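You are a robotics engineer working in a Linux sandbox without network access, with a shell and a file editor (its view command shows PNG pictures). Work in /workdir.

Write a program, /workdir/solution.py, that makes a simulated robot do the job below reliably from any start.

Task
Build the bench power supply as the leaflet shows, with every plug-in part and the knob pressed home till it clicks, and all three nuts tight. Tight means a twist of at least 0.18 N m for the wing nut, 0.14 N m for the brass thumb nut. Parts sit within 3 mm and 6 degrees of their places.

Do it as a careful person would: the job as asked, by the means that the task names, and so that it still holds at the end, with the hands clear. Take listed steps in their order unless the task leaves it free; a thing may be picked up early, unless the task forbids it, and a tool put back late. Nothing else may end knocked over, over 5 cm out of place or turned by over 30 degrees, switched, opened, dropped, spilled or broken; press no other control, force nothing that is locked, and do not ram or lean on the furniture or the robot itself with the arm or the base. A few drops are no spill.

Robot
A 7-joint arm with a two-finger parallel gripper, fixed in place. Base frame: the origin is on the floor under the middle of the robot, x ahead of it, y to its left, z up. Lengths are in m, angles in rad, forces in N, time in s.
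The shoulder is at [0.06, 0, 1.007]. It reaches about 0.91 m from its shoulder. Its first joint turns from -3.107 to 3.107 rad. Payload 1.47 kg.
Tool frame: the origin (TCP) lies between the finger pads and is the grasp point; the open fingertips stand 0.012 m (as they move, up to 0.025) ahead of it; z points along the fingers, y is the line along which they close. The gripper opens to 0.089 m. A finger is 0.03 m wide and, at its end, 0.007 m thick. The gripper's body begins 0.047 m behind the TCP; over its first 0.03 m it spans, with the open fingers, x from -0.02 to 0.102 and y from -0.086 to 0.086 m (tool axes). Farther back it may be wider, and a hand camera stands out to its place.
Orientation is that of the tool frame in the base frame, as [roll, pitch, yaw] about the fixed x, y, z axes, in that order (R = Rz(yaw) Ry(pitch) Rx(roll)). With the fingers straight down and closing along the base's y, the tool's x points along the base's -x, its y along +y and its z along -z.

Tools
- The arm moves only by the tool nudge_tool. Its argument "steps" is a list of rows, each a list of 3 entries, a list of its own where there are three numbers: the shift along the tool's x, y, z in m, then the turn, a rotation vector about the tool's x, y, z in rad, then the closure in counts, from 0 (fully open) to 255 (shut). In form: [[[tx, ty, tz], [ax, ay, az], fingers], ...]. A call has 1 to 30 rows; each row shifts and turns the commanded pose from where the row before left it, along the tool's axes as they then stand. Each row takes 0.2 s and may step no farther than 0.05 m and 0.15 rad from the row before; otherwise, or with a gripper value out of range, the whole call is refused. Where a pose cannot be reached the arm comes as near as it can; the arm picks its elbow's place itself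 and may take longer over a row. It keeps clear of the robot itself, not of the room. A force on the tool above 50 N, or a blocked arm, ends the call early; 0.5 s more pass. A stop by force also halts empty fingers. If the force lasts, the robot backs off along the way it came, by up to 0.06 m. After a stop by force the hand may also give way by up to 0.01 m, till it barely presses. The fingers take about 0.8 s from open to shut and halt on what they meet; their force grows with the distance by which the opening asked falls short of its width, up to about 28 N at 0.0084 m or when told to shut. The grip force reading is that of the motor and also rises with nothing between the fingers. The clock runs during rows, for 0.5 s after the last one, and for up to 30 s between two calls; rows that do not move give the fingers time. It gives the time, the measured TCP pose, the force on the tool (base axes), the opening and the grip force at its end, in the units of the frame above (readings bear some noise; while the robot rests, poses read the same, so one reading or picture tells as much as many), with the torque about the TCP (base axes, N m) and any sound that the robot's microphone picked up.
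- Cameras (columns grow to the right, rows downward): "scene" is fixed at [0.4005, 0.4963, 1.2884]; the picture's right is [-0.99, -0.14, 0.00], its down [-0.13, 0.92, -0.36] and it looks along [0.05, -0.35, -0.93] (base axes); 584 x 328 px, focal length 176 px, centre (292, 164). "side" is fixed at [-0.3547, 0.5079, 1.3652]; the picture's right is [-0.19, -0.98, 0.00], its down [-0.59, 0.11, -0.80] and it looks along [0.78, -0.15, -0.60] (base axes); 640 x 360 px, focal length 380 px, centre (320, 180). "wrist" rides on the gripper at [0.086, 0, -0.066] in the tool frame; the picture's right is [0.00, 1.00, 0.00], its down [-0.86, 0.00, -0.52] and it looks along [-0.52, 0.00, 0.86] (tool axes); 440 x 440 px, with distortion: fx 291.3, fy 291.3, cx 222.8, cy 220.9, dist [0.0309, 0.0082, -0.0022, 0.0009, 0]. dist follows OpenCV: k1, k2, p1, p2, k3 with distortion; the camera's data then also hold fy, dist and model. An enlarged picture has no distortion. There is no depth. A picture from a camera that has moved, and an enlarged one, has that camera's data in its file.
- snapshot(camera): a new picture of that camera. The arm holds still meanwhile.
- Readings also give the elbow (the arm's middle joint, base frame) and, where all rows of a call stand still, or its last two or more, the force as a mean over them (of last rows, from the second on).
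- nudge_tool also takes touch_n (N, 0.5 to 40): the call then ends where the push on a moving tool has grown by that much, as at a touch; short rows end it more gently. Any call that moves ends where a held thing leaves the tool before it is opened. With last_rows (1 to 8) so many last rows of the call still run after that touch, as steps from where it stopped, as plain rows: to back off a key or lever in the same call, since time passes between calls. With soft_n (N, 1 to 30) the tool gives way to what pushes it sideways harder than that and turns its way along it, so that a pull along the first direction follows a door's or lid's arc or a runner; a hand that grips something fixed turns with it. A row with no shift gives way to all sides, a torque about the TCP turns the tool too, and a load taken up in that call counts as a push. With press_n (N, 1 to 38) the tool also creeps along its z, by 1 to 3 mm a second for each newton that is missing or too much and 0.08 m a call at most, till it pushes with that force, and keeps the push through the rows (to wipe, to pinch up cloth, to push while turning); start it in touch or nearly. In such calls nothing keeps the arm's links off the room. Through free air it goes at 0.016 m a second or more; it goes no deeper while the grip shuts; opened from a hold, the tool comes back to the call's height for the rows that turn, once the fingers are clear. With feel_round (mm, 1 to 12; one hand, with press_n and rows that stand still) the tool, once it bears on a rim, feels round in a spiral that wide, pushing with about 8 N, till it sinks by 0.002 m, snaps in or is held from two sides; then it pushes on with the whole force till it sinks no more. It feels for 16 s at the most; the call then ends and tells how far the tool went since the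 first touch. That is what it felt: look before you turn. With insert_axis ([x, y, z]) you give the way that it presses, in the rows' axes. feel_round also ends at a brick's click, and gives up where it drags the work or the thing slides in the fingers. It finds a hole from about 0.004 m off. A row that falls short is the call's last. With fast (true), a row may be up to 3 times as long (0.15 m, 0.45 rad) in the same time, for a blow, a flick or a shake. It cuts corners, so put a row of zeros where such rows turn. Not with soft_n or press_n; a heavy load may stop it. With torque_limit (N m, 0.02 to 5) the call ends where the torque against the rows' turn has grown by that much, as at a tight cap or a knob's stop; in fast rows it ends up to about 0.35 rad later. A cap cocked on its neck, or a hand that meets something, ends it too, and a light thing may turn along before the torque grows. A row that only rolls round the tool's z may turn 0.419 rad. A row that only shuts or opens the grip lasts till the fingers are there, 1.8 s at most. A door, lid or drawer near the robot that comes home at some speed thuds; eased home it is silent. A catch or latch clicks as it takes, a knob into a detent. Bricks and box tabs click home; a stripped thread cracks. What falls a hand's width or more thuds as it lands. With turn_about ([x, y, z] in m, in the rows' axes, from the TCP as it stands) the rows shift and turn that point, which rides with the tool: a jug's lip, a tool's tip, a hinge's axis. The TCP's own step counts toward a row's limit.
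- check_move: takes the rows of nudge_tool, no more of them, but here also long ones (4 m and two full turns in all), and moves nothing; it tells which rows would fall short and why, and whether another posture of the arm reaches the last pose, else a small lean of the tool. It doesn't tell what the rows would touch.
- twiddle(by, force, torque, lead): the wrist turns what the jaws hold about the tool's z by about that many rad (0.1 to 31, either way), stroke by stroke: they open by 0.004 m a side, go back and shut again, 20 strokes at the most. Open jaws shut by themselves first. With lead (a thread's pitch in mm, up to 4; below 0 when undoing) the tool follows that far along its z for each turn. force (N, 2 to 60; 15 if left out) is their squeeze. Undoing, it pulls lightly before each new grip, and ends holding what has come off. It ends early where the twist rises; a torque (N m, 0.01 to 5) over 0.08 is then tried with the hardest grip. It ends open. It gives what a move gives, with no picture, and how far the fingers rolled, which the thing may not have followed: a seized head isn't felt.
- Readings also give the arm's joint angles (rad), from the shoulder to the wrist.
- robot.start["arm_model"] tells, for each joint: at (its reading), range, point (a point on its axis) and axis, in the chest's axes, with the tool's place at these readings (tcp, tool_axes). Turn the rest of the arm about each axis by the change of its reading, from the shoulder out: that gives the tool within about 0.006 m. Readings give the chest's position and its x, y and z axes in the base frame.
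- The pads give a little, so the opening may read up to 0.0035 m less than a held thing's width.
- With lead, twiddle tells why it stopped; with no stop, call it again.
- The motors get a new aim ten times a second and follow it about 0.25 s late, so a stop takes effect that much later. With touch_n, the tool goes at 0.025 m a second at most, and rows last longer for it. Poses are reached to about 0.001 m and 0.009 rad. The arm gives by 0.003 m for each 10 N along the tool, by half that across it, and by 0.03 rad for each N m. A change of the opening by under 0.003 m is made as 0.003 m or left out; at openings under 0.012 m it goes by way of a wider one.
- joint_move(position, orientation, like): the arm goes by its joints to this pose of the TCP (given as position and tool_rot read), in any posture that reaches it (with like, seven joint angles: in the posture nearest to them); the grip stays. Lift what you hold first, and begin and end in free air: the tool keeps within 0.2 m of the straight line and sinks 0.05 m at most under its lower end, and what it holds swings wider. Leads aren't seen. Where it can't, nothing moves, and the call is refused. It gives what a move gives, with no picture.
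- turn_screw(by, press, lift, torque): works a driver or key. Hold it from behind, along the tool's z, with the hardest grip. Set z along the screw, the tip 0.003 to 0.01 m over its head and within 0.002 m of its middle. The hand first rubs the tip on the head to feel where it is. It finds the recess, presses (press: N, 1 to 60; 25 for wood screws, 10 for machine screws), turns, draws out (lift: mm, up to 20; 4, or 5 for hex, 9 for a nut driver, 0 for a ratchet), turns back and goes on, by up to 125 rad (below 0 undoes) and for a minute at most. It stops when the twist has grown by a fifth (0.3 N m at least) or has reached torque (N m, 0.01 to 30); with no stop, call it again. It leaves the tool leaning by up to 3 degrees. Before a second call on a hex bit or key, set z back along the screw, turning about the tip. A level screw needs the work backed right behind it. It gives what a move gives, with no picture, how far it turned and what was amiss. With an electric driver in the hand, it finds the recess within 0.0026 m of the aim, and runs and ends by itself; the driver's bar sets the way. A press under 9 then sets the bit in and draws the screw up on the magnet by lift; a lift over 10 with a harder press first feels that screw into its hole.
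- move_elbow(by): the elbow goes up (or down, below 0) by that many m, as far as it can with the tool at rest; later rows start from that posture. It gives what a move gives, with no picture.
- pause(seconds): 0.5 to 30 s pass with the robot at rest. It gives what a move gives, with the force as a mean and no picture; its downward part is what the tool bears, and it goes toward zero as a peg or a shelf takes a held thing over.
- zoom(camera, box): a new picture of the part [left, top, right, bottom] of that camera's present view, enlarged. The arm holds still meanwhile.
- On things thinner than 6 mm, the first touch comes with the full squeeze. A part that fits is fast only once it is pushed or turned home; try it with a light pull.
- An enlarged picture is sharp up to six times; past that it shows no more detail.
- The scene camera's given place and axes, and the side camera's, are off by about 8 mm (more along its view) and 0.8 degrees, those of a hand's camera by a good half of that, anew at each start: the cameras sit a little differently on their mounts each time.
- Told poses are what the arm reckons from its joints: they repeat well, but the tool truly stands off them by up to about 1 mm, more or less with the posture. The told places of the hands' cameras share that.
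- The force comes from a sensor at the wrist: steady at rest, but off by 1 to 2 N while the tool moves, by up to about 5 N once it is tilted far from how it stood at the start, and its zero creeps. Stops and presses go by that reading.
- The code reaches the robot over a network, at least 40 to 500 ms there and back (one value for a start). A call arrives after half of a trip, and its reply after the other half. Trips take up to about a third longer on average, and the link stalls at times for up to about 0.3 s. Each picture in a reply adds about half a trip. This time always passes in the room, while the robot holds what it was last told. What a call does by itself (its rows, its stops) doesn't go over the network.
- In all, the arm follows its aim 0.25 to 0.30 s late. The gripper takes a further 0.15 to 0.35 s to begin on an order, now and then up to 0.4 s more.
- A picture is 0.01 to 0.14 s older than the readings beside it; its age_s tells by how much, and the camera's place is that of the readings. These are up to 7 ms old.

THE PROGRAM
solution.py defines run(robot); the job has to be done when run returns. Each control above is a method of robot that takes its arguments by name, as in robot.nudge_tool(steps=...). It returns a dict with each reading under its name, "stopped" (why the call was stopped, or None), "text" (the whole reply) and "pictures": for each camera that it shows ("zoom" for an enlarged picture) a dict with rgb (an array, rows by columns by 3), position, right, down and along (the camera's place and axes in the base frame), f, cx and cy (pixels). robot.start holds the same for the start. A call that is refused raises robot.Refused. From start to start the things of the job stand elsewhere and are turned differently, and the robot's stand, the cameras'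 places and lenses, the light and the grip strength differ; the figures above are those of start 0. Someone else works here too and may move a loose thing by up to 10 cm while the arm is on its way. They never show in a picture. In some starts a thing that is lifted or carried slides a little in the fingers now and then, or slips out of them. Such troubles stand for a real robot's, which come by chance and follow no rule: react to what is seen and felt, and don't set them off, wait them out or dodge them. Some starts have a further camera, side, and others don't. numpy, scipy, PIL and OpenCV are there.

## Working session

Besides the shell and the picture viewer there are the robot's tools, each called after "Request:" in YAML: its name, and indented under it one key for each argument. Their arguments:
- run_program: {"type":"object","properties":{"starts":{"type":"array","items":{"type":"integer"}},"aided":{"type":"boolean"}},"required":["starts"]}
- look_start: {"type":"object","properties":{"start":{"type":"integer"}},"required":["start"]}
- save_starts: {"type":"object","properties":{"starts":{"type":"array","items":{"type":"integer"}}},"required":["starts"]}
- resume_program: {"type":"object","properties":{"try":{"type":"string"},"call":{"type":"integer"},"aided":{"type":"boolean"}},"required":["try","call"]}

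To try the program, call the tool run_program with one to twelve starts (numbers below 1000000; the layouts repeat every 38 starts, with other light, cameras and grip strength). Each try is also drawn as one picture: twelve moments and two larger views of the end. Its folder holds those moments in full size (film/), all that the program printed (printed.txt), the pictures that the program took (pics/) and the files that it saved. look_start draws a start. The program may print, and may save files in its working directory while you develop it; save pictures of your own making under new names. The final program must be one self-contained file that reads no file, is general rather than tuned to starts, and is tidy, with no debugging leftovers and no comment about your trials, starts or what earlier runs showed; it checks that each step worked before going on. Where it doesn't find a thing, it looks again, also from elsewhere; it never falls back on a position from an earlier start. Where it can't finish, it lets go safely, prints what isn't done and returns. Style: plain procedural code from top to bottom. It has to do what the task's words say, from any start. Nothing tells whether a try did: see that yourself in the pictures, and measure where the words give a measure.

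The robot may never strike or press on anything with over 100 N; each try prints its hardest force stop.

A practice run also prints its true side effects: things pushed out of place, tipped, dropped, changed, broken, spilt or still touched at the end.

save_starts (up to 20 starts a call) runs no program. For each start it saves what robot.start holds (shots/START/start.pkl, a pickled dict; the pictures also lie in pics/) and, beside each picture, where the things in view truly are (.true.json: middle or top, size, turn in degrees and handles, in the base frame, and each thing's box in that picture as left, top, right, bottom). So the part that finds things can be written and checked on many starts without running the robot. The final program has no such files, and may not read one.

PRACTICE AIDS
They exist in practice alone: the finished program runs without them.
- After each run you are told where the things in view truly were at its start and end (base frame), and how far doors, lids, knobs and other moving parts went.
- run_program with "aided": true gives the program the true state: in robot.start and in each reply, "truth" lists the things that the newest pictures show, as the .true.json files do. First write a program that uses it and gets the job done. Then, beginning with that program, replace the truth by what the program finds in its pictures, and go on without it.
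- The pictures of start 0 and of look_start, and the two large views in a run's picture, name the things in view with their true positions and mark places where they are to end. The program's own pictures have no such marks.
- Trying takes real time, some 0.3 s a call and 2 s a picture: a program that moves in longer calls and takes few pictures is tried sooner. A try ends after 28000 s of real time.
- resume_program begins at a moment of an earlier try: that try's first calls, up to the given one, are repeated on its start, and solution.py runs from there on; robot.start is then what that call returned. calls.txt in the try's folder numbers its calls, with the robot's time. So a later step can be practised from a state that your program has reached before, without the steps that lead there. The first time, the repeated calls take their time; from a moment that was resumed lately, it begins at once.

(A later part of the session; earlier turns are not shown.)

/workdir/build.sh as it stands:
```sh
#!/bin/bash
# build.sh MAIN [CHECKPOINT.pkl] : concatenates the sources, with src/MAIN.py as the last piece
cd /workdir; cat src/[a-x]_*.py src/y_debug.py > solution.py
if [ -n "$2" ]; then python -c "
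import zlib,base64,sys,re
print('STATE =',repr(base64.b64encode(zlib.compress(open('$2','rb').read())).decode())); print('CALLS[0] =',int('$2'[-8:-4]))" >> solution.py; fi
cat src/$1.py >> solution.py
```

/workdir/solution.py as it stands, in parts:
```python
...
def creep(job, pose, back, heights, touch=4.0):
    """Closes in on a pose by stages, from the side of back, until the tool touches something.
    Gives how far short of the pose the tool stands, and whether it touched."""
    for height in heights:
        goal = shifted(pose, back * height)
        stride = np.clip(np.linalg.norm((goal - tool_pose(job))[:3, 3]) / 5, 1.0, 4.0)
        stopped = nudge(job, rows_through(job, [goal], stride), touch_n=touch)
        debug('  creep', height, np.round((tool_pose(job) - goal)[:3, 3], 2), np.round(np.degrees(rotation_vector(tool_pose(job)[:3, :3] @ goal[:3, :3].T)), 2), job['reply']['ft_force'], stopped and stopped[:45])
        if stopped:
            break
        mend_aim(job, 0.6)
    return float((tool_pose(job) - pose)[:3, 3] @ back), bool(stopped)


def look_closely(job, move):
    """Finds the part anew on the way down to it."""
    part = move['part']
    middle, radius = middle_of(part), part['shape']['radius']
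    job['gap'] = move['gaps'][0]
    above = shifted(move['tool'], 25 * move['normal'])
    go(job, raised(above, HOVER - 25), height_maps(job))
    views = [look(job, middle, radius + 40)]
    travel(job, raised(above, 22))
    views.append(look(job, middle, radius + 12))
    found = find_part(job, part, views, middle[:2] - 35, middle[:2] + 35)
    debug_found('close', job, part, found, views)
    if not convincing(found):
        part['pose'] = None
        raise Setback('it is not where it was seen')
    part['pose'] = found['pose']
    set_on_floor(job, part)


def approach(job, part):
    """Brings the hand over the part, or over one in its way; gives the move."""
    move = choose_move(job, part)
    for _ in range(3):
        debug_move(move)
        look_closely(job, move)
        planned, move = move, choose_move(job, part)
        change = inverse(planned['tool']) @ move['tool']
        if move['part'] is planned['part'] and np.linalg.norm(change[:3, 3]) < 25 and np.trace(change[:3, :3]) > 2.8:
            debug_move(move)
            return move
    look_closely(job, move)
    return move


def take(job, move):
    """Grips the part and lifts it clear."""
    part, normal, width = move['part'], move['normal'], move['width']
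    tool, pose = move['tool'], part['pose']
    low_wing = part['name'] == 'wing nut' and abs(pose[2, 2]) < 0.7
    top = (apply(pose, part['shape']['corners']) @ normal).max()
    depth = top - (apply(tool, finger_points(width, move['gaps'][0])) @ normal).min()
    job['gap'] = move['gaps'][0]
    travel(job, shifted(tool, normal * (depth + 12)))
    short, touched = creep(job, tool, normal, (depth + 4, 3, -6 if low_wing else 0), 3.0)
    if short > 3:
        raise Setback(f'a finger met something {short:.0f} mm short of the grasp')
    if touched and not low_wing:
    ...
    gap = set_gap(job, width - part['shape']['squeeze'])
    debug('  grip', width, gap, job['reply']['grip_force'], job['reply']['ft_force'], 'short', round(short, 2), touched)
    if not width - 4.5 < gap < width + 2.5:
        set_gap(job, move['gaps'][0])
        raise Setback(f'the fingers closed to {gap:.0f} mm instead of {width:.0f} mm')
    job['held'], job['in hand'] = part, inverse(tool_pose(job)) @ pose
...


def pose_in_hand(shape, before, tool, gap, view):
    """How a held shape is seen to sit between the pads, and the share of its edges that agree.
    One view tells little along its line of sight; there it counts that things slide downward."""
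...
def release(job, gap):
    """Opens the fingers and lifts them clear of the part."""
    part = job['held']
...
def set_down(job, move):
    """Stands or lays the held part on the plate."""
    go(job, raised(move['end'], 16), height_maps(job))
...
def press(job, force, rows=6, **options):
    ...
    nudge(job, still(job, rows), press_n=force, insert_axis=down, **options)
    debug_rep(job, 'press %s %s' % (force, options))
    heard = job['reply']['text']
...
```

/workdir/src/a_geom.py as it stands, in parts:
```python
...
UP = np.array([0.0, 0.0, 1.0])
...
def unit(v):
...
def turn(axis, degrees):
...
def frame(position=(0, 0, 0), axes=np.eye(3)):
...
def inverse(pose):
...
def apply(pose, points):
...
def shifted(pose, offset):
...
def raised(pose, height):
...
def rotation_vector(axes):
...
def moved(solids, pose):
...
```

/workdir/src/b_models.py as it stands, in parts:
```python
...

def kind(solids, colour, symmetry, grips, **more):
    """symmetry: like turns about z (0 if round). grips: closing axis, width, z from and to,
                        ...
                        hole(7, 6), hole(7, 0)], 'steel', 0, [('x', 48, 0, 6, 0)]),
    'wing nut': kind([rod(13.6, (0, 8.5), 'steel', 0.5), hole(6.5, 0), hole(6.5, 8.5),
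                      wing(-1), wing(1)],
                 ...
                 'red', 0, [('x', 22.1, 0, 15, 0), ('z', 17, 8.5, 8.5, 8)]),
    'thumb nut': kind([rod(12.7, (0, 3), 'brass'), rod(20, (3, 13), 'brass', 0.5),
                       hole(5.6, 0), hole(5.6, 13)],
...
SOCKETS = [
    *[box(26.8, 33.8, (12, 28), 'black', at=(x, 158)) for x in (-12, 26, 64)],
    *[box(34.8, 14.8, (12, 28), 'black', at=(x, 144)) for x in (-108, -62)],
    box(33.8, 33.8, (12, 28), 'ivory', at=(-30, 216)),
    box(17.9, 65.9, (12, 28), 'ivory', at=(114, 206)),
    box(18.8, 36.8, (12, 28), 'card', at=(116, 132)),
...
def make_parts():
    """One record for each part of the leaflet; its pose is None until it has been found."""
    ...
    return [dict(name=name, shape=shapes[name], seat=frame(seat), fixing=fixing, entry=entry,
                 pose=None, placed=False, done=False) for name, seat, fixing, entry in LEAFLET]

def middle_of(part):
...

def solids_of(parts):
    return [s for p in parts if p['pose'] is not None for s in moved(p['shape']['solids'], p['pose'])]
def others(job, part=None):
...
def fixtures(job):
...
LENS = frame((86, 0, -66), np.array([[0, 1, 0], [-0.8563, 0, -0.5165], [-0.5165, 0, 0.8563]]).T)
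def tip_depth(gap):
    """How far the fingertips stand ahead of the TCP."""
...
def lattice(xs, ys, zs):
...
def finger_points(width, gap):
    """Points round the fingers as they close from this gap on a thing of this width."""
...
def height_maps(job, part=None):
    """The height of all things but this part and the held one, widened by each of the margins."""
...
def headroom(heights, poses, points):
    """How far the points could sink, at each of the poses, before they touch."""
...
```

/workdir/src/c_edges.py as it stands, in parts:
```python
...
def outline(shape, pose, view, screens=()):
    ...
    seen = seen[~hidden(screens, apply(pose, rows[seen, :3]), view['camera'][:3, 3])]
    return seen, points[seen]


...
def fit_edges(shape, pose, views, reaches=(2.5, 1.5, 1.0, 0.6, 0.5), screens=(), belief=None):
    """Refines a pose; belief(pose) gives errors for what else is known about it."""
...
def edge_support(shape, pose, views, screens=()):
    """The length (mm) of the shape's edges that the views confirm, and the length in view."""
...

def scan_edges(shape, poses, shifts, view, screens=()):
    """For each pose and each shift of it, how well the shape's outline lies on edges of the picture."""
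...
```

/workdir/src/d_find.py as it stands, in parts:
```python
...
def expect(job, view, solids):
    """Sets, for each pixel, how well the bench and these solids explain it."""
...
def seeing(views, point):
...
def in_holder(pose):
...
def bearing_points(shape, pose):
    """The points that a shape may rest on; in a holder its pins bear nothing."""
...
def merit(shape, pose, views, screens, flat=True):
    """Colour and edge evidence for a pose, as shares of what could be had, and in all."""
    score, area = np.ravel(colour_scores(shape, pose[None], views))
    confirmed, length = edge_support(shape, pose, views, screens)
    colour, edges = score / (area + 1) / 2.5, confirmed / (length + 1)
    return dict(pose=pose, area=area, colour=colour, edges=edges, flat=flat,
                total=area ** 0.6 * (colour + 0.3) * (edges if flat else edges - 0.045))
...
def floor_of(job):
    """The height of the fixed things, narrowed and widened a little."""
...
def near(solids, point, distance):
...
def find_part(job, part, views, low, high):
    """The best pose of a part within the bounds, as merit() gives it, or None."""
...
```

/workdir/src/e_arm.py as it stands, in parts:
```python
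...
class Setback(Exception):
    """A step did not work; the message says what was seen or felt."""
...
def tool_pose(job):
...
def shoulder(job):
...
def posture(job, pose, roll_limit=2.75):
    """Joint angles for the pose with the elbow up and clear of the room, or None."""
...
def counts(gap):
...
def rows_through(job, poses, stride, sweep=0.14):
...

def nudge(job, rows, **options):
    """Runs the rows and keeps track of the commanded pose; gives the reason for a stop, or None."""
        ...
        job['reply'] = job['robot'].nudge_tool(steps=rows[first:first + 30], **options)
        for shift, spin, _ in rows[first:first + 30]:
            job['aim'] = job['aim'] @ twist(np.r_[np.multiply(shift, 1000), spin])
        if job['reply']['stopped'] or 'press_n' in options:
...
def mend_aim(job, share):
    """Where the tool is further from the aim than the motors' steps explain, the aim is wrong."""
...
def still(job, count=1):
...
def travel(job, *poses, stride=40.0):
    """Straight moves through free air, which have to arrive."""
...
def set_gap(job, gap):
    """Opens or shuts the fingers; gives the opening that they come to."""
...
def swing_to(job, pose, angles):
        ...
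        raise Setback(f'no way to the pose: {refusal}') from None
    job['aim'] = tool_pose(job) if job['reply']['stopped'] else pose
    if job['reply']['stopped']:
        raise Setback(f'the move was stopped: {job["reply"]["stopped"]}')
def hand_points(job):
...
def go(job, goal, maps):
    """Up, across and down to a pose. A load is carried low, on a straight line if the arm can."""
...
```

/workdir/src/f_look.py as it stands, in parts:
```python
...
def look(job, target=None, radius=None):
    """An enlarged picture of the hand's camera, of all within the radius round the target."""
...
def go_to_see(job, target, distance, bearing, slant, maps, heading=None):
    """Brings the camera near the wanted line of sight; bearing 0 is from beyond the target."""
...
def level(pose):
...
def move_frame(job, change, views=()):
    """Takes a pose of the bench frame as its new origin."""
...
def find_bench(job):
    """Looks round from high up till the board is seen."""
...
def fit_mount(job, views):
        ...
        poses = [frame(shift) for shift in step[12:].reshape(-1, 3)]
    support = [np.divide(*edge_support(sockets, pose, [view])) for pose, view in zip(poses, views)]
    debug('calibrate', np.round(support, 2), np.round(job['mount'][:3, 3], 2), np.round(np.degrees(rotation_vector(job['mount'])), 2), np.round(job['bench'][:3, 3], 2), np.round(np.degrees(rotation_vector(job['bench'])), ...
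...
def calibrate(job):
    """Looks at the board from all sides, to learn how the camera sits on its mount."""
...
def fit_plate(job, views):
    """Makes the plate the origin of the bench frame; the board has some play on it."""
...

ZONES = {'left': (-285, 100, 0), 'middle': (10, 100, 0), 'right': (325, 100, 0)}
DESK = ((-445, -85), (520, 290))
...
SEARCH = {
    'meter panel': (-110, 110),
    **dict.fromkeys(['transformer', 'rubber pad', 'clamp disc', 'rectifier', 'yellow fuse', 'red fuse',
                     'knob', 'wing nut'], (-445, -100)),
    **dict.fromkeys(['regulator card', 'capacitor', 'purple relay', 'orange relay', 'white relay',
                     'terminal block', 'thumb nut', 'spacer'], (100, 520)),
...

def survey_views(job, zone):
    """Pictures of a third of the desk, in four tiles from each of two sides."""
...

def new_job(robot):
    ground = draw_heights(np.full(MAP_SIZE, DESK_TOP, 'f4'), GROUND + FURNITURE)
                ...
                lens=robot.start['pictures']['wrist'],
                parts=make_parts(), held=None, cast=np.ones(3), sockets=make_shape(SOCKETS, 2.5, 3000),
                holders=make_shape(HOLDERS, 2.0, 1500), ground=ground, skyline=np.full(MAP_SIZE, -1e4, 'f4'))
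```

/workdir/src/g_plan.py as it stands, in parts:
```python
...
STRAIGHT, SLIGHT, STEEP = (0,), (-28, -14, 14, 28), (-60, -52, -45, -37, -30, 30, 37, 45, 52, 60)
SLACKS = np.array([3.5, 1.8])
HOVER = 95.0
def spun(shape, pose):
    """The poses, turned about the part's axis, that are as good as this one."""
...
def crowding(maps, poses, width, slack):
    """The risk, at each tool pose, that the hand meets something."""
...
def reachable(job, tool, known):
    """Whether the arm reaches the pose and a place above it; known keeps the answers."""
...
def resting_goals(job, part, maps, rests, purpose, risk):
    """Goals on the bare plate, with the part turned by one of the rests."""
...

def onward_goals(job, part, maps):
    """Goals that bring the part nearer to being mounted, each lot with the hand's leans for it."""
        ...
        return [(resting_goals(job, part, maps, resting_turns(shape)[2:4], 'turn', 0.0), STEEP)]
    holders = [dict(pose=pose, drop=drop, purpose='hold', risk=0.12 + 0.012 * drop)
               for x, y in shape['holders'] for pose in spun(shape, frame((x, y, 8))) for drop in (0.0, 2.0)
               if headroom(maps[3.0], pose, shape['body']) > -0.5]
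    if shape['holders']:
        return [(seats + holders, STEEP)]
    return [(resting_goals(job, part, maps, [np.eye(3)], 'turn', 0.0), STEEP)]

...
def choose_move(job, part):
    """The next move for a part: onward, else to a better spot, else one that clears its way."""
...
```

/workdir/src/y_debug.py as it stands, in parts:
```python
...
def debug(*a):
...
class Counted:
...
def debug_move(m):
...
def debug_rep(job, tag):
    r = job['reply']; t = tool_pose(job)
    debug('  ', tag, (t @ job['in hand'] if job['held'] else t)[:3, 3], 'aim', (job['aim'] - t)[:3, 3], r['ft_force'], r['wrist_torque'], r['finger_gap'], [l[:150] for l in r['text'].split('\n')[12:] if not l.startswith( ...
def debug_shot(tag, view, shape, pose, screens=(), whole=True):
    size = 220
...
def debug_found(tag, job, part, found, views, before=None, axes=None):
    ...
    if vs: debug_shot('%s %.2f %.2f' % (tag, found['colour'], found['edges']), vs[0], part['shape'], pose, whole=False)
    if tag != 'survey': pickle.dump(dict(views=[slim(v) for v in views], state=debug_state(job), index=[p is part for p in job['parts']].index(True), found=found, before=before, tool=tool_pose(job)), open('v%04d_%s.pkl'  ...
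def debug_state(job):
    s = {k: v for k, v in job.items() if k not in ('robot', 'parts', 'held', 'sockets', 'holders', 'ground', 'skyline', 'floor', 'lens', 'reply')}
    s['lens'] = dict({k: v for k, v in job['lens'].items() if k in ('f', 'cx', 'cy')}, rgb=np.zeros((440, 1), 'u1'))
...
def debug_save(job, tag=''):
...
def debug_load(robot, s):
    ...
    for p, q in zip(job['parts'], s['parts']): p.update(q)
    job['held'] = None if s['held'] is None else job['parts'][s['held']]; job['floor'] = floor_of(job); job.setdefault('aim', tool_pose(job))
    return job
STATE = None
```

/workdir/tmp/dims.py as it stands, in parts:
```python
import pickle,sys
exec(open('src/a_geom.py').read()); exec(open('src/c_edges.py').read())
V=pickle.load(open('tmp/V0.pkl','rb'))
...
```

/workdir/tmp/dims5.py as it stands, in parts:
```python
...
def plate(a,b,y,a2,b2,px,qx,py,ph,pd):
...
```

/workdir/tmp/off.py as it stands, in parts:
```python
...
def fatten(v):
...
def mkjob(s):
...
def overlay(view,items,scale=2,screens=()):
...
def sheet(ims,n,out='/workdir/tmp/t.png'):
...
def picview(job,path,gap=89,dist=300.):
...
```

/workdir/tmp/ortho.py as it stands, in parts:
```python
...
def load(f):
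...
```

View /workdir/tmp/t.png

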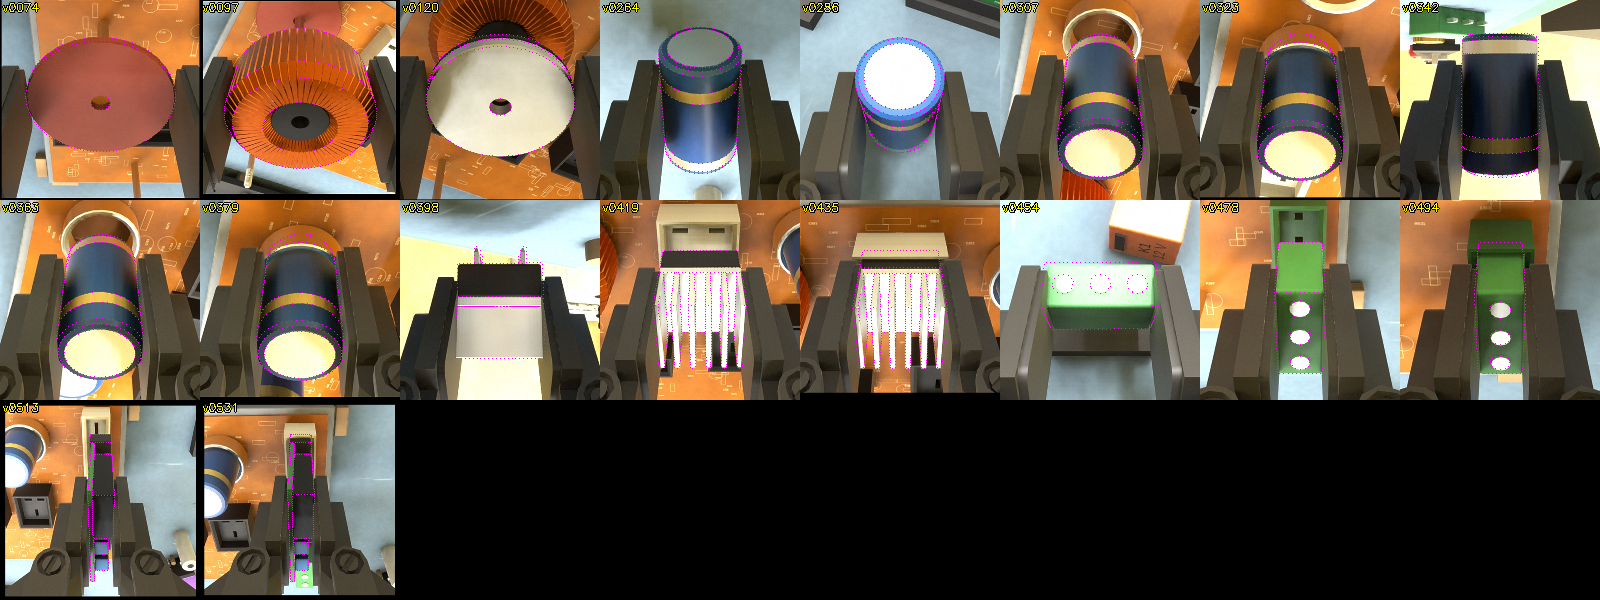

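```bash
cd /workdir && cat > src/h_hand.py <<'E'


# ---------------------------------------------------------------- taking and putting down

def creep(job, pose, back, heights, touch=4.0):
    """Closes in on a pose by stages, from the side of back, until the tool touches something.
    Gives how far short of the pose the tool stands, and whether it touched."""
    for height in heights:
        goal = shifted(pose, back * height)
        for _ in range(2):
            before = tool_pose(job)
            stride = np.clip(np.linalg.norm((goal - before)[:3, 3]) / 5, 1.0, 4.0)
            stopped = nudge(job, rows_through(job, [goal], stride), touch_n=touch)
            debug('  creep', height, np.round((tool_pose(job) - goal)[:3, 3], 2), np.round(np.degrees(rotation_vector(tool_pose(job)[:3, :3] @ goal[:3, :3].T)), 2), job['reply']['ft_force'], stopped and stopped[:25])
            if not stopped or height == heights[-1]:
                break
        if stopped:
            break
        mend_aim(job, 0.6)
    return float((tool_pose(job) - pose)[:3, 3] @ back), bool(stopped)


def look_closely(job, move):
    """Finds the part anew on the way down to it."""
    part = move['part']
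    middle, radius = middle_of(part), part['shape']['radius']
    job['gap'] = move['gaps'][0]
    above = shifted(move['tool'], 25 * move['normal'])
    go(job, raised(above, HOVER - 25), height_maps(job))
    views = [look(job, middle, radius + 40)]
    travel(job, raised(above, 22))
    views.append(look(job, middle, radius + 12))
    found = find_part(job, part, views, middle[:2] - 35, middle[:2] + 35)
    debug_found('close', job, part, found, views)
    if not convincing(found):
        lose(part, middle)
        raise Setback(f'the {part["name"]} is not where it was seen')
    note_pose(job, part, found['pose'])


def approach(job, part):
    """Brings the hand over the part, or over one in its way; gives the move."""
    move = choose_move(job, part)
    for _ in range(3):
        debug_move(move)
        look_closely(job, move)
        planned, move = move, choose_move(job, part)
        change = inverse(planned['tool']) @ move['tool']
        if move['part'] is planned['part'] and np.linalg.norm(change[:3, 3]) < 25 and np.trace(change[:3, :3]) > 2.8:
            debug_move(move)
            return move
    before = move['part']['pose']
    look_closely(job, move)
    drift = apply(move['part']['pose'] @ inverse(before), middle_of(move['part'])) - middle_of(move['part'])
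    if np.linalg.norm(drift) > 2:
        raise Setback(f'the views of the {move["part"]["name"]} do not agree')
    return move


def take(job, move):
    """Grips the part and lifts it clear."""
    part, normal, width = move['part'], move['normal'], move['width']
    tool, pose = move['tool'], part['pose']
    low_wing = part['name'] == 'wing nut' and abs(pose[2, 2]) < 0.7
    top = (apply(pose, part['shape']['corners']) @ normal).max()
    depth = top - (apply(tool, finger_points(width, move['gaps'][0])) @ normal).min()
    job['gap'] = move['gaps'][0]
    travel(job, shifted(tool, normal * (depth + 12)))
    short, touched = creep(job, tool, normal, (depth + 4, 3, -6 if low_wing else 0), 3.0)
    if short > 3:
        raise Setback(f'a finger met something {short:.0f} mm short of the grasp')
    if touched and not low_wing:
        travel(job, shifted(job['aim'], normal))
    gap = set_gap(job, width - part['shape']['squeeze'])
    debug('  grip', width, gap, job['reply']['grip_force'], job['reply']['ft_force'], 'short', round(short, 2), touched)
    if not max(width - 4.5, width / 2) < gap < width + 2.5:
        set_gap(job, move['gaps'][0])
        raise Setback(f'the fingers closed to {gap:.0f} mm instead of {width:.0f} mm')
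    job.update(held=part, move=move, in_hand=inverse(tool_pose(job)) @ pose)
    job['in_hand'][1, 3] = (inverse(tool) @ pose)[1, 3]
    if creep(job, shifted(job['aim'], normal * 14), -normal, (0,), 10.0)[0] > 5:
        raise Setback(f'the {part["name"]} does not come away')


def pose_in_hand(shape, before, tool, view):
    """How a held shape is seen to sit between the pads, and the share of its edges that agree."""
    middle = apply(before, shape['middle'])
    sight = unit(middle - LENS[:3, 3])
    slides = lattice(np.arange(-28, 29) * 0.35, np.arange(-3, 4) * 0.35, np.arange(-3, 4) * 2.5)
    slides = slides @ np.array([np.cross((0, 1, 0), sight), (0, 1, 0), sight])
    pitches = np.arange(-30, 31, 2.0)
    turned = [frame(middle, turn((0, 1, 0), pitch)) @ frame(-middle) @ before for pitch in pitches]

    def change(pose, start):
        moved_by = inverse(tool) @ pose @ inverse(start)
        return apply(moved_by, middle) - middle, rotation_vector(moved_by)

    def oddness(shift, spin):
        return np.linalg.norm(shift * (0.02, 0.02, 0.008), axis=-1) + 0.25 * spin

    def rate(start):
        def between_pads(pose):
            shift, spin = change(pose, start)
            return np.r_[1.5 * shift @ sight, shift[1], spin * (100, 15, 100)]

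        pose = fit_edges(shape, tool @ start, [view], (0.8, 0.6, 0.5, 0.4), belief=between_pads)
        edges, (shift, spin) = edge_share(shape, pose, [view]), change(pose, before)
        return edges - oddness(shift, np.linalg.norm(spin)), edges, pose

    scores = scan_edges(shape, tool @ turned, slides @ tool[:3, :3].T, view)
    scores = scores / max(scores.max(), 1e-6) - oddness(slides, np.radians(np.abs(pitches))[:, None])
    starts = [before]
    for _ in range(6):
        i, j = np.unravel_index(scores.argmax(), scores.shape)
        starts.append(shifted(turned[i], slides[j]))
        scores[np.ix_(np.abs(pitches - pitches[i]) < 3, np.linalg.norm(slides - slides[j], axis=1) < 1.5)] = -9
    _, edges, pose = max(map(rate, starts), key=lambda rated: rated[0])
    return inverse(tool) @ pose, edges


def check_hold(job):
    """Measures how the held part sits between the pads, in case it has slid."""
    part, tool, before = job['held'], tool_pose(job), job['in_hand']
    view = look(job, apply(tool @ before, part['shape']['middle']), part['shape']['radius'] + 12)
    in_hand, edges = pose_in_hand(part['shape'], before, tool, view)
    debug_found('held', job, part, dict(pose=tool @ in_hand, edges=edges, colour=0, flat=True), [view], tool @ before, tool)
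    if edges < 0.45:
        raise Setback(f'the {part["name"]} does not sit in the fingers as it was taken')
    job['in_hand'] = in_hand


def end_of(job, move):
    """The tool's pose that brings the held part, as it now sits, to the goal of the move, and
    how far above that pose the hand has to stop."""
    end, maps = move['pose'] @ inverse(job['in_hand']), height_maps(job)
    for drop in move['drop'] + np.arange(5.0):
        if np.isfinite(crowding(maps, raised(end, drop + 0.7), move['width'], SLACKS[-1])):
            if posture(job, end, 2.95) is not None:
                return end, drop
    raise Setback(f'the {move["part"]["name"]} has slid too far in the fingers')


def release(job, gap):
    """Opens the fingers and lifts them clear of the part."""
    part = job['held']
    part['pose'], job['held'] = tool_pose(job) @ job['in_hand'], None
    set_gap(job, gap)
    top = apply(part['pose'], part['shape']['corners'])[:, 2].max()
    rise = top + 8 - apply(tool_pose(job), finger_points(gap, gap))[:, 2].min()
    travel(job, raised(job['aim'], max(rise, 8)), stride=8.0)


def set_down(job, move):
    """Stands or lays the held part on the plate."""
    go(job, raised(move['end'], 18), height_maps(job))
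    check_hold(job)
    end, drop = end_of(job, move)
    short, touched = creep(job, raised(end, drop), UP, (5, -3))
    debug('  down', round(short, 2), touched, drop)
    if short > 4:
        raise Setback(f'the {move["part"]["name"]} met something {short:.0f} mm above the plate')
    release(job, move['gaps'][1])
    note_pose(job, move['part'], move['part']['pose'])


def put_aside(job):
    """Lays the held part on a free spot the way it was taken up, to take it anew."""
    part, move, maps = job['held'], job['move'], height_maps(job)
    goals = holder_goals(part, maps) if in_holder(part['pose']) else []
    goals += resting_goals(job, part, maps, [part['pose'][:3, :3]], 'shift', 0.3)
    ends = np.array([raised(goal['pose'], goal['drop']) for goal in goals]) @ inverse(job['in_hand'])
    risks = (np.minimum(crowding(maps, ends, move['width'], SLACKS[0]), 1) + [goal['risk'] for goal in goals]
             - 0.01 * np.sum(ends[:, :3, :3] * tool_pose(job)[:3, :3], (1, 2)))
    for i in np.argsort(risks):
        if reachable(job, ends[i], {}):
            aside = dict(move, **goals[i], end=ends[i], gaps=[move['width'] + 2 * SLACKS[0]] * 2)
            if aside['purpose'] == 'hold':
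                return put_in_holder(job, aside)
            go(job, raised(ends[i], 18), maps)
            creep(job, ends[i], UP, (-3,))
            release(job, aside['gaps'][1])
            return note_pose(job, part, part['pose'])
    raise Setback('there is no free spot to put it on')
E
cat > src/i_mount.py <<'E'


# ---------------------------------------------------------------- fitting the parts

DOWN = turn((0, 1, 0), 180)

# For each nut: the width gripped, the opening that clears it, the height of the fingertips on it,
# the twist that it needs and the twist that it is given (N m).
NUTS = {'wing nut': (3.0, 42.0, 10.0, 0.18, 0.32), 'thumb nut': (20.0, 26.5, 6.5, 0.14, 0.24)}


def follow_plate(job, shape, pose):
    """How a fixed shape is seen to lie from here, against where it is thought to be. The plate
    creeps under pushes, so the bench frame takes up half of what is seen."""
    view, middle, screens = look(job), tool_pose(job)[:3, 3], solids_of(others(job))
    if job['held']:
        screens += moved(job['held']['shape']['solids'], tool_pose(job) @ job['in_hand'])

    def belief(other):
        error = other @ inverse(pose)
        return np.r_[(apply(error, middle) - middle) * 0.5, rotation_vector(error) * (1000, 1000, 100)]

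    shifts = lattice(*[np.arange(-12, 13) * 0.5] * 2, [0])
    scores = scan_edges(shape, [pose], shifts, view, screens)[0]
    starts = (pose, shifted(pose, shifts[scores.argmax()]))
    fits = [fit_edges(shape, start, [view], (1.5, 1.0, 0.8, 0.7), screens, belief) for start in starts]
    confirmed, length, found = max(((*edge_support(shape, fit, [view], screens), fit) for fit in fits),
                                   key=lambda rated: rated[0])
    error = found @ inverse(pose)
    debug('  local', np.round(apply(error, middle) - middle, 2), np.round(np.degrees(rotation_vector(error)), 2), round(confirmed), round(length))
    debug_shot('local', view, shape, found, screens)
    if confirmed < max(40, 0.45 * length):
        return frame()
    half = frame(middle, turn(UP, np.degrees(rotation_vector(error)[2]) / 2)) @ frame(-middle)
    half = shifted(half, (apply(error, middle) - middle) * (0.5, 0.5, 0))
    move_frame(job, half)
    return inverse(half) @ error


def press(job, force, rows=6, **options):
    """Pushes down and eases off again. Under load the arm skids outward; it is aimed against that."""
    inward = unit((shoulder(job) - tool_pose(job)[:3, 3]) * [1, 1, 0])
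    way = (job['aim'][:3, :3].T @ unit(0.2 * inward * (force > 12) - UP)).tolist()
    nudge(job, still(job, rows), press_n=force, insert_axis=way, **options)
    debug_rep(job, 'press %s %s' % (force, options))
    nudge(job, still(job, 5), press_n=2, insert_axis=way)
    debug_rep(job, 'ease')


def lower_in(job, move, entry, slack):
    """Lowers the held part to within slack of the goal of the move; it meets its stud, socket or
    holder at entry above that goal. Where it stands on the rim it is aimed anew, then felt in."""
    part, holding = move['part'], move['purpose'] == 'hold'
    first = entry - (0 if holding else part['shape']['corners'][:, 2].min())
    for attempt in range(4):
        go(job, raised(move['pose'] @ inverse(job['in_hand']), first + 12), height_maps(job))
        check_hold(job)
        end, drop = end_of(job, move)
        end = follow_plate(job, *((job['holders'], frame()) if holding else (job['sockets'], job['board']))) @ end
        travel(job, raised(end, first + 8))
        short, _ = creep(job, end, UP, (first + 4, max(entry + 2, drop + 3), drop or -2.5))
        if drop + slack < short < entry - 2:
            short, _ = creep(job, end, UP, (drop or -2.5,), 9.0)
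        if short > drop + slack and attempt:
            press(job, 9, feel_round=1.5 + attempt)
            short = (tool_pose(job) - end)[2, 3]
        debug('  in', attempt, round(short, 2), 'drop', drop, np.round((tool_pose(job) - end)[:3, 3], 2))
        if short <= drop + slack:
            return
        creep(job, raised(job['aim'], first + 4 - short), -UP, (0,), 12.0)
    raise Setback(f'the {part["name"]} stops {short:.0f} mm short of its place')


def put_in_holder(job, move):
    lower_in(job, move, 6.0, 1.5)
    release(job, move['gaps'][1])
    move['part']['pose'][2, 3] = move['pose'][2, 3]


def mount(job, move):
    """Brings the held part onto its stud or into its socket; a plug is pressed home at once."""
    part, clicks = move['part'], job['clicks']
    if part['fixing'] == 'screw':
        lower_in(job, dict(move, pose=raised(move['pose'], -2.5)), 2.5, 1.7)
        debug_pull(job)
    else:
        lower_in(job, move, part['entry'], 2.6 if part['fixing'] == 'plug' else 1.8)
    if part['fixing'] == 'plug' and (tool_pose(job) @ job['in_hand'])[2, 3] < part['seat'][2, 3] + 2.6:
        if move['drop'] == 0:
            press(job, 23)
    release(job, move['gaps'][1])
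    part.update(placed=True, done=part['fixing'] == 'plug' and job['clicks'] > clicks)
    part['pose'] = seated_pose(job, part, part['pose'], part['fixing'] == 'screw')


def seated_pose(job, part, pose, keep_height=False):
    """The part's pose on its seat that is nearest to this pose."""
    seat = job['board'] @ part['seat']
    if keep_height:
        seat[2, 3] = pose[2, 3]
    if part['shape']['spins'] and part['shape']['symmetry']:
        return seat @ frame(axes=turn(UP, np.degrees(np.arctan2(pose[1, 0], pose[0, 0]))))
    return max(spun(part['shape'], seat), key=lambda like: like[:3, 0] @ pose[:3, 0])


def stand_over(job, part, height, gap, yaws):
    """Brings the fingers, pointing down and this far apart, over the part's axis, turned to it by
    one of the yaws; gives the tool's pose with their tips at the height on the part."""
    maps, job['gap'] = height_maps(job, part), gap
    tools = np.array([part['pose'] @ frame(UP * (height + tip_depth(gap)), turn(UP, yaw) @ DOWN) for yaw in yaws])
    risks = np.minimum(crowding(maps, tools, gap, 1.0), 1) - 0.02 * tools[:, :3, 0] @ tool_pose(job)[:3, 0]
    for tool in tools[np.argsort(risks)]:
        if posture(job, tool) is not None:
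            go(job, raised(tool, part['shape']['corners'][:, 2].max() - height + 10), height_maps(job))
            return follow_plate(job, job['sockets'], job['board']) @ tool
    raise Setback(f'the {part["name"]} is out of reach')


def push_home(job, part):
    """Presses a plug that stands in its socket with the shut fingertips, till it clicks."""
    clicks = job['clicks']
    tool = stand_over(job, part, part['shape']['corners'][:, 2].max(), 0.0, (0, 90, 180, 270))
    creep(job, tool, UP, (6, -3))
    for force in (26, 36):
        if job['clicks'] == clicks:
            press(job, force)
    high = (tool_pose(job) - tool)[2, 3]
    debug('  pushed', round(high, 2), job['clicks'] - clicks)
    travel(job, raised(tool, 15), stride=8.0)
    if job['clicks'] == clicks and not -2 < high < 0.7:
        raise Setback(f'the {part["name"]} did not click; it stands {high:.1f} mm high')


def roll(job, angle, **options):
    count = int(abs(angle) / 0.4) + 1
    return nudge(job, [[[0, 0, 0], [0, 0, angle / count], counts(job['gap'])]] * count, **options)


def grip_nut(job, part):
    width = NUTS[part['name']][0]
    gap = set_gap(job, 0.0)
    if not width - 2 < gap < width + 3:
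        raise Setback(f'the fingers closed to {gap:.0f} mm on the {part["name"]}')


def tighten(job, part):
    """Runs a nut down its stud, a turn to a stroke, and then draws it up by small steps."""
    width, clear, height, needed, wanted = NUTS[part['name']]
    tool = stand_over(job, part, height, clear, range(0, 360, 180 if part['shape']['symmetry'] else 30))
    tool = raised(tool, tip_depth(width) - tip_depth(clear))
    if creep(job, tool, UP, (4, 0), 3.0)[0] > 3:
        raise Setback(f'a finger met something at the {part["name"]}')
    grip_nut(job, part)
    in_hand, twists, turned = inverse(tool_pose(job)) @ part['pose'], [0.0] * 3, 0.0
    while min(twists[-2:]) < wanted and turned < 14 * np.pi + 30 and len(twists) < 60:
        room = job['reply']["joints allow a turn about the tool's z of"][0] - 0.25
        if room < 0.3:
            set_gap(job, clear)
            roll(job, -2 * np.pi)
            grip_nut(job, part)
        elif np.mean(twists[-2:]) > 0.06:
            roll(job, 0.07)
            twists.append(job['reply']['wrist_torque'][2])
        else:
            turned += room
            if roll(job, room, press_n=2, torque_limit=0.11):
                twists.append(0.13)
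        debug_rep(job, 'turn %.1f' % turned)
        part['pose'] = seated_pose(job, part, tool_pose(job) @ in_hand, True)
    set_gap(job, clear)
    travel(job, raised(tool_pose(job), 25), stride=8.0)
    debug('  twists', twists, part['pose'][:3, 3])
    if np.median(twists[-3:]) < needed + 0.03:
        raise Setback(f'the {part["name"]} took a twist of only {np.median(twists[-3:]):.2f} N m')
    part['pose'] = seated_pose(job, part, part['pose'])


def seen_on_seat(job, part, views):
    """The part's pose, if the views show it on its stud or in its socket, else None."""
    shape, screens = part['shape'], moved(SOCKETS, job['board']) + solids_of(others(job, part))
    seats = spun(shape, job['board'] @ part['seat'])[:12 if shape['spins'] and shape['symmetry'] else 1]
    seats = seats if part['pose'] is None else [seated_pose(job, part, part['pose'])]
    rises = lattice([0], [0], np.arange(-1.5, part['entry'], 0.4))
    scores = sum(scan_edges(shape, seats, rises, view, near(screens, seats[0][:3, 3], 60)) for view in views)
    i, j = np.unravel_index((scores * (1 - 0.01 * rises[:, 2])).argmax(), scores.shape)
    start = shifted(seats[i], rises[j])

    def guided(pose):
        return np.r_[(pose - start)[:3, 3] * (2, 2, 0.5), level(pose) / 30]

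    pose = fit_edges(shape, start, views, (1.2, 0.8, 0.6), screens, guided)
    for view in views:
        expect(job, view, fixtures(job) + solids_of(others(job, part)))
    found = merit(shape, pose, views, screens)
    debug_found('seat', job, part, found, views, start)
    debug('  rise', round(pose[2, 3] - seats[0][2, 3], 2))
    return pose if found['edges'] > 0.5 else None


def confirm(job, part):
    """Checks by eye that the part lies on its seat, from a second side if there is doubt."""
    middle, radius = apply(job['board'] @ part['seat'], part['shape']['middle']), part['shape']['radius']
    views = []
    for bearing in (None, 90, -90):
        if bearing is None:
            travel(job, raised(job['aim'], 25))
        else:
            go_to_see(job, middle, 150 + radius, bearing, 35, height_maps(job))
        views.append(look(job, middle, radius + 12))
        pose = seen_on_seat(job, part, views)
        if pose is not None and abs(pose[2, 3] - part['seat'][2, 3]) < 2:
            return
    if pose is None:
        lose(part, middle)
        raise Setback(f'the {part["name"]} is not seen on its seat')
    part['pose'] = pose
    raise Setback(f'the {part["name"]} stands {pose[2, 3] - part["seat"][2, 3]:.0f} mm above its seat')
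E
cat > src/j_job.py <<'E'


# ---------------------------------------------------------------- the job

def search(job, part):
    """Looks for a part round the place where it was last, then all over the desk from more sides."""
    rounds = [([np.clip(part['last'] * (1, 1, 0), (-330, 40, 0), (380, 170, 0))], (-90, 90)),
              (ZONES, (0, 180)), (ZONES, (-135, 45)), (ZONES, (-45, 135))]
    for zones, bearings in rounds:
        views = [view for middle in zones for view in survey_views(job, middle, bearings)]
        seat = part['seat'][:3, 3]
        if np.linalg.norm((part['last'] - seat)[:2]) < 30 and seeing(views, seat):
            pose = seen_on_seat(job, part, seeing(views, seat))
            if pose is not None:
                part.update(pose=pose, placed=True)
                return
        found = find_part(job, part, views, *DESK)
        debug_found('search', job, part, found, views)
        if convincing(found):
            return note_pose(job, part, found['pose'])
    raise Setback(f'the {part["name"]} is nowhere to be seen')


def rise_clear(job):
    """Lifts the hand straight up, gently at first, till nothing is near it."""
    job['aim'] = tool_pose(job)
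    lift = 15 - headroom(height_maps(job)[9.0], job['aim'], hand_points(job))
    if lift > 0 and creep(job, raised(job['aim'], min(lift, 90)), -UP, (0,), 12.0)[1]:
        raise Setback('the hand is held back')


def let_go(job):
    """After a setback: puts down what is held and gets the open hand clear."""
    part = job['held']
    if part:
        try:
            rise_clear(job)
            put_aside(job)
        except Setback as setback:
            debug('SETBACK in let_go', setback)
            if job['held']:
                job['held'] = None
                lose(part, apply(tool_pose(job) @ job['in_hand'], part['shape']['middle']))
    gap = job['reply']['finger_gap'] * 1000
    if job['gap'] < gap - 1:
        set_gap(job, gap + 6)
    rise_clear(job)


def next_step(job, part):
    """Does the next thing that the part needs."""
    if part['pose'] is None:
        search(job, part)
    elif not part['placed']:
        move = approach(job, part)
        take(job, move)
        {'mount': mount, 'hold': put_in_holder}.get(move['purpose'], set_down)(job, move)
    elif part['fixing'] == 'plug':
        push_home(job, part)
        part['done'] = True
    else:
        if part['fixing'] == 'screw':
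            tighten(job, part)
        confirm(job, part)
        part['done'] = True


def fit(job, part):
    """Takes a part through all its steps, and starts anew from what is seen after each setback."""
    setbacks = 0
    for _ in range(30):
        try:
            if setbacks:
                let_go(job)
            next_step(job, part)
        except Setback as setback:
            debug('SETBACK', part['name'], setback); debug_save(job, 'setback')
            print(f'{part["name"]}: {setback}')
            setbacks += 1
        if part['done']:
            debug_save(job, part['name'])
            return
        if setbacks == 8:
            break
    raise Setback(f'the {part["name"]} could not be fitted')


def finish(job):
    """Lets go, lifts the hand well clear and tells what is not done."""
    try:
        let_go(job)
        travel(job, raised(job['aim'], 60))
    except Setback as setback:
        print(f'While drawing back: {setback}')
    missing = [part['name'] for part in job['parts'] if not part['done']]
    print('Not done: ' + ', '.join(missing) if missing else 'The power supply is built.')
E
cat > src/z_main.py <<'E'


def run(robot):
    robot = Counted(robot)
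    job = debug_load(robot, STATE) if STATE else new_job(robot)
    try:
        if not STATE:
            find_bench(job)
            calibrate(job)
            survey(job)
            debug_save(job, 'survey')
        for part in job['parts']:
            if not part['done']:
                fit(job, part)
    except Setback as setback:
        print(f'Stopped: {setback}')
    finish(job)
    debug_save(job, 'end')
E
python - <<'E'
def sub(p, a, b):
    s=open(p).read(); assert s.count(a)==1, (p, a, s.count(a)); open(p,'w').write(s.replace(a,b))
import glob
for p in glob.glob('src/[a-y]_*.py'):
    s=open(p).read(); open(p,'w').write(s.replace("job['in hand']","job['in_hand']"))
sub('src/c_edges.py', '''def scan_edges(''', '''def edge_share(shape, pose, views, screens=()):
    confirmed, length = edge_support(shape, pose, views, screens)
    return confirmed / (length + 1)


def scan_edges(''')
sub('src/d_find.py', """    confirmed, length = edge_support(shape, pose, views, screens)
    colour, edges = score / (area + 1) / 2.5, confirmed / (length + 1)
""", """    colour, edges = score / (area + 1) / 2.5, edge_share(shape, pose, views, screens)
""")
sub('src/b_models.py', """pose=None, placed=False, done=False) for""", """pose=None, last=np.zeros(3), placed=False, done=False) for""")
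sub('src/b_models.py', """def solids_of(parts):""", '''def lose(part, place):
    """Notes that the part is no longer known to be anywhere, and where it was last."""
    part.update(pose=None, last=place, placed=False)


def solids_of(parts):''')
sub('src/e_arm.py', """        for shift, spin, _ in rows[first:first + 30]:
""", """        listen(job)
        for shift, spin, _ in rows[first:first + 30]:
""")
sub('src/e_arm.py', '''def nudge(job, rows, **options):''', '''def listen(job):
    """Counts the clicks heard, and notices if the held part has left the fingers."""
    reply, part = job['reply'], job['held']
    job['clicks'] += any(line.startswith('heard') and ('snap' in line or 'click' in line)
                         for line in reply['text'].splitlines())
    if part and ('left the tool' in (reply['stopped'] or '')
                 or reply['finger_gap'] * 1000 < job['move']['width'] / 2):
        lose(part, apply(tool_pose(job) @ job['in_hand'], part['shape']['middle']))
        job.update(held=None, aim=tool_pose(job))
        raise Setback(f'the {part["name"]} slipped out of the fingers')


def nudge(job, rows, **options):''')
sub('src/e_arm.py', """    job['aim'] = tool_pose(job) if job['reply']['stopped'] else pose
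""", """    listen(job)
    job['aim'] = tool_pose(job) if job['reply']['stopped'] else pose
""")
sub('src/g_plan.py', """    holders = [dict(pose=pose, drop=drop, purpose='hold', risk=0.12 + 0.012 * drop)
               for x, y in shape['holders'] for pose in spun(shape, frame((x, y, 8))) for drop in (0.0, 2.0)
               if headroom(maps[3.0], pose, shape['body']) > -0.5]
    if shape['holders']:
        return [(seats + holders, STEEP)]
""", """    if shape['holders']:
        return [(seats + holder_goals(part, maps), STEEP)]
""")
sub('src/g_plan.py', '''def onward_goals(job, part, maps):''', '''def holder_goals(part, maps):
    """Goals in the part's holders, where these are free."""
    shape = part['shape']
    return [dict(pose=pose, drop=drop, purpose='hold', risk=0.12 + 0.012 * drop)
            for x, y in shape['holders'] for pose in spun(shape, frame((x, y, 8))) for drop in (0.0, 2.0)
            if headroom(maps[3.0], pose, shape['body']) > -0.5]


def onward_goals(job, part, maps):''')
s=open('src/f_look.py').read()
s=s.replace("ZONES = {'left': (-285, 100, 0), 'middle': (10, 100, 0), 'right': (325, 100, 0)}","ZONES = np.array([(-285, 100, 0), (10, 100, 0), (325, 100, 0)], float)")
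a=s.index('def survey_views('); b=s.index('def new_job(')
s=s[:a]+'''def survey_views(job, middle, bearings):
    """Pictures of a third of the desk, in four tiles from each of the sides."""
    maps, views = height_maps(job), []
    for bearing in bearings:
        go_to_see(job, middle, 420, bearing, 17, maps, heading=(0, 1, 0))
        views += [look(job, middle + (x, y, 0), 108) for x in (-92, 92) for y in (-92, 92)]
    return views


def convincing(found):
    return found is not None and found['edges'] > 0.42 and found['colour'] > 0


def note_pose(job, part, pose):
    """Notes where a loose part is; one that seems to float or sink a little is on what is under it."""
    gap = float(headroom(job['floor'][0], pose, bearing_points(part['shape'], pose)))
    part['pose'] = raised(pose, -gap if abs(gap) < 6.5 else 0)


def survey(job):
    """Finds the plate and the parts, each first on its own side and then anywhere."""
    views = [survey_views(job, middle, (-90, 90)) for middle in ZONES]
    fit_plate(job, sum(views, []))
    for anywhere in (False, True):
        for part in sorted(job['parts'], key=lambda p: list(SEARCH).index(p['name'])):
            left, right = (DESK[0][0], DESK[1][0]) if anywhere else SEARCH[part['name']]
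            if part['pose'] is None:
                shown = [v for middle, some in zip(ZONES, views) if left < middle[0] < right for v in some]
                found = find_part(job, part, shown, (left, DESK[0][1]), (right, DESK[1][1]))
                debug_found('survey', job, part, found, shown)
                part['last'] = np.array([(left + right) / 2, 100, 0])
                if convincing(found):
                    note_pose(job, part, found['pose'])


'''+s[b:]
s=s.replace("parts=make_parts(), held=None,","parts=make_parts(), held=None, clicks=0,")
s=s.replace("np.divide(*edge_support(sockets, pose, [view]))","edge_share(sockets, pose, [view])")
open('src/f_look.py','w').write(s)
s=open('src/y_debug.py').read()
s=s.replace("if k not in ('robot', 'parts',","if k not in ('robot', 'move', 'parts',")
s=s.replace("    return s\n","    s['move'] = job.get('move') and dict(job['move'], part=None)\n    return s\n")
s=s.replace("job.setdefault('aim', tool_pose(job))","job.setdefault('aim', tool_pose(job)); job.setdefault('clicks', 0)\n    if job.get('move'): job['move']['part'] = job['held']")
s=s.replace("[l[:150] for l in r['text'].split('\\n')[12:] if not l.startswith('chest')]","[l[:60] for l in r['text'].split('\\n')[10:] if not l.startswith(('chest', 'joint', 'elbow'))]")
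s=s.replace("if tag != 'survey': pickle","if tag != 'survey' and (found['edges'] < 0.7 or KEEP): pickle").replace("STATE = None","STATE = None\nKEEP = True\ndef debug_pull(job):\n    a = job['aim']; debug('  pull', creep(job, raised(a, 3), -UP, (0,), 3.0)); debug_rep(job, 'pulled'); creep(job, a, UP, (-1,), 3.0); debug_rep(job, 'back')")
open('src/y_debug.py','w').write(s)
E
python - <<'E'
import pickle,numpy as np
s=pickle.load(open('/workdir/runs/021_start1/c0496.pkl','rb'))
print([(p['name'][:5],p['placed'],p['done']) for p in s['parts']], s['board'])
for p in s['parts'][:8]: p['placed']=p['done']=True
s['parts'][16]['last']=np.zeros(3)
pickle.dump(s,open('/workdir/tmp/c0496.pkl','wb'))
E
./build.sh z_main tmp/c0496.pkl; python -c "import solution"
```

```text
[('rubbe', True, True), ('trans', True, True), ('clamp', True, True), ('wing ', True, True), ('capac', True, True), ('capac', True, True), ('recti', True, True), ('termi', True, True), ('regul', False, False), ('orang', False, False), ('white', False, False), ('purpl', False, False), ('yello', False, False), ('red f', False, False), ('space', False, False), ('space', False, False), ('meter', False, False), ('thumb', False, False), ('thumb', False, False), ('knob', False, False)] [[ 9.99999523e-01 -9.11306741e-04 -3.51975257e-04  7.55621227e-01]
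 [ 9.11295544e-04  9.99999584e-01 -3.19725508e-05  1.29717621e-01]
 [ 3.52004248e-04  3.16517820e-05  9.99999938e-01 -4.31184099e-01]
 [ 0.00000000e+00  0.00000000e+00  0.00000000e+00  1.00000000e+00]]
```

```bash
cd /workdir && python - <<'E'
def sub(p, a, b):
    s=open(p).read(); assert s.count(a)==1, (p, a, s.count(a)); open(p,'w').write(s.replace(a,b))
sub('src/j_job.py', """    setbacks = 0
    for _ in range(30):
        try:
            if setbacks:
                let_go(job)
            next_step(job, part)
        except Setback as setback:
            debug('SETBACK', part['name'], setback); debug_save(job, 'setback')
            print(f'{part["name"]}: {setback}')
            setbacks += 1
""", """    setbacks, upset = 0, False
    for _ in range(30):
        try:
            if upset:
                let_go(job)
            next_step(job, part)
            upset = False
        except Setback as setback:
            debug('SETBACK', part['name'], setback); debug_save(job, 'setback')
            print(f'{part["name"]}: {setback}')
            setbacks, upset = setbacks + 1, True
""")
E
./build.sh z_main tmp/c0496.pkl; cd tmp; cat > t10.py <<'E'
from off import *
S.debug=lambda *a:0
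ims=[]
for s in (0,1,2,4,7,9,10):
    job=mkjob(s); D=pickle.load(open(f'sv/{s}.pkl','rb')); job.update(D); job['floor']=floor_of(job)
    V=[fatten(v) for v in D['V']]
    for i,lo,hi in ((16,-110,110),(8,100,520)):
        part=job['parts'][i]; W=[v for v in V if lo-100<(v['camera'][:3,3]+v['camera'][:3,2]*420)[0]<hi+100]
        t=time.process_time(); f=find_part(job,part,W,(lo,-85),(hi,290))
        print(s,len(W),part['name'],f and (round(f['colour'],2),round(f['edges'],2),f['flat'],f['pose'][:3,3],np.degrees(rotation_vector(f['pose']))),'%.1f'%(time.process_time()-t))
E
python t10.py | sed 's/np.float64//g; s/array//g'
```

```text
Traceback (most recent call last):
  File "/workdir/tmp/t10.py", line 9, in <module>
    t=time.process_time(); f=find_part(job,part,W,(lo,-85),(hi,290))
                             ~~~~~~~~~^^^^^^^^^^^^^^^^^^^^^^^^^^^^^^
  File "/workdir/solution.py", line 869, in find_part
    for number, place in enumerate(likely_places(shape, views, job['floor'], low, high)):
                                   ~~~~~~~~~~~~~^^^^^^^^^^^^^^^^^^^^^^^^^^^^^^^^^^^^^^^
  File "/workdir/solution.py", line 770, in likely_places
    heat = cv2.GaussianBlur((total / count).reshape(len(ys), len(xs)), (0, 0), min(shape['radius'] / 5, 6))
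                            ^^^^^^^^^^^^^^^^^^^^^^^
AttributeError: 'float' object has no attribute 'reshape'
```

```bash
cd /workdir/tmp; python - <<'E'
from off import *
D=pickle.load(open('sv/0.pkl','rb')); print([(v['camera'][:3,3]+v['camera'][:3,2]*420).round() for v in D['V']])
E
cat > t10.py <<'E'
from off import *
S.debug=lambda *a:0
job=debug_load(None,pickle.load(open('/workdir/runs/011_start1/c0047.pkl','rb')))
P=sorted(glob.glob('/workdir/runs/011_start1/pics/*zoom.png')); print(len(P))
V=[picview(job,p,dist=450.) for p in P[16:24]]
part=job['parts'][16]
t=time.process_time(); f=find_part(job,part,V,(-110,-85),(110,290))
print(f and (round(f['colour'],2),round(f['edges'],2),f['flat'],f['pose'][:3,3],np.degrees(rotation_vector(f['pose']))),'%.1f'%(time.process_time()-t))
sheet([overlay(v,[(part['shape'],f['pose'])],0.8) for v in V],4)
E
python t10.py | sed 's/np.float64//g; s/array//g'
```

```text
[array([-262.,   48.,  -20.]), array([-262.,   48.,  -20.]), array([-262.,   48.,  -20.]), array([-262.,   48.,  -20.]), array([-250.,   57.,  -19.]), array([-250.,   57.,  -19.]), array([-250.,   57.,  -19.]), array([-250.,   56.,  -19.]), array([287.,  62., -20.]), array([287.,  62., -20.]), array([287.,  62., -20.]), array([287.,  62., -20.]), array([297.,  53., -19.]), array([297.,  53., -19.]), array([297.,  53., -19.]), array([297.,  53., -20.])]
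51
((0.56), (0.8), True, ([ 0.15, -0.08,  9.88]), ([ 0.01, -0.  ,  0.08])) 2.9
```

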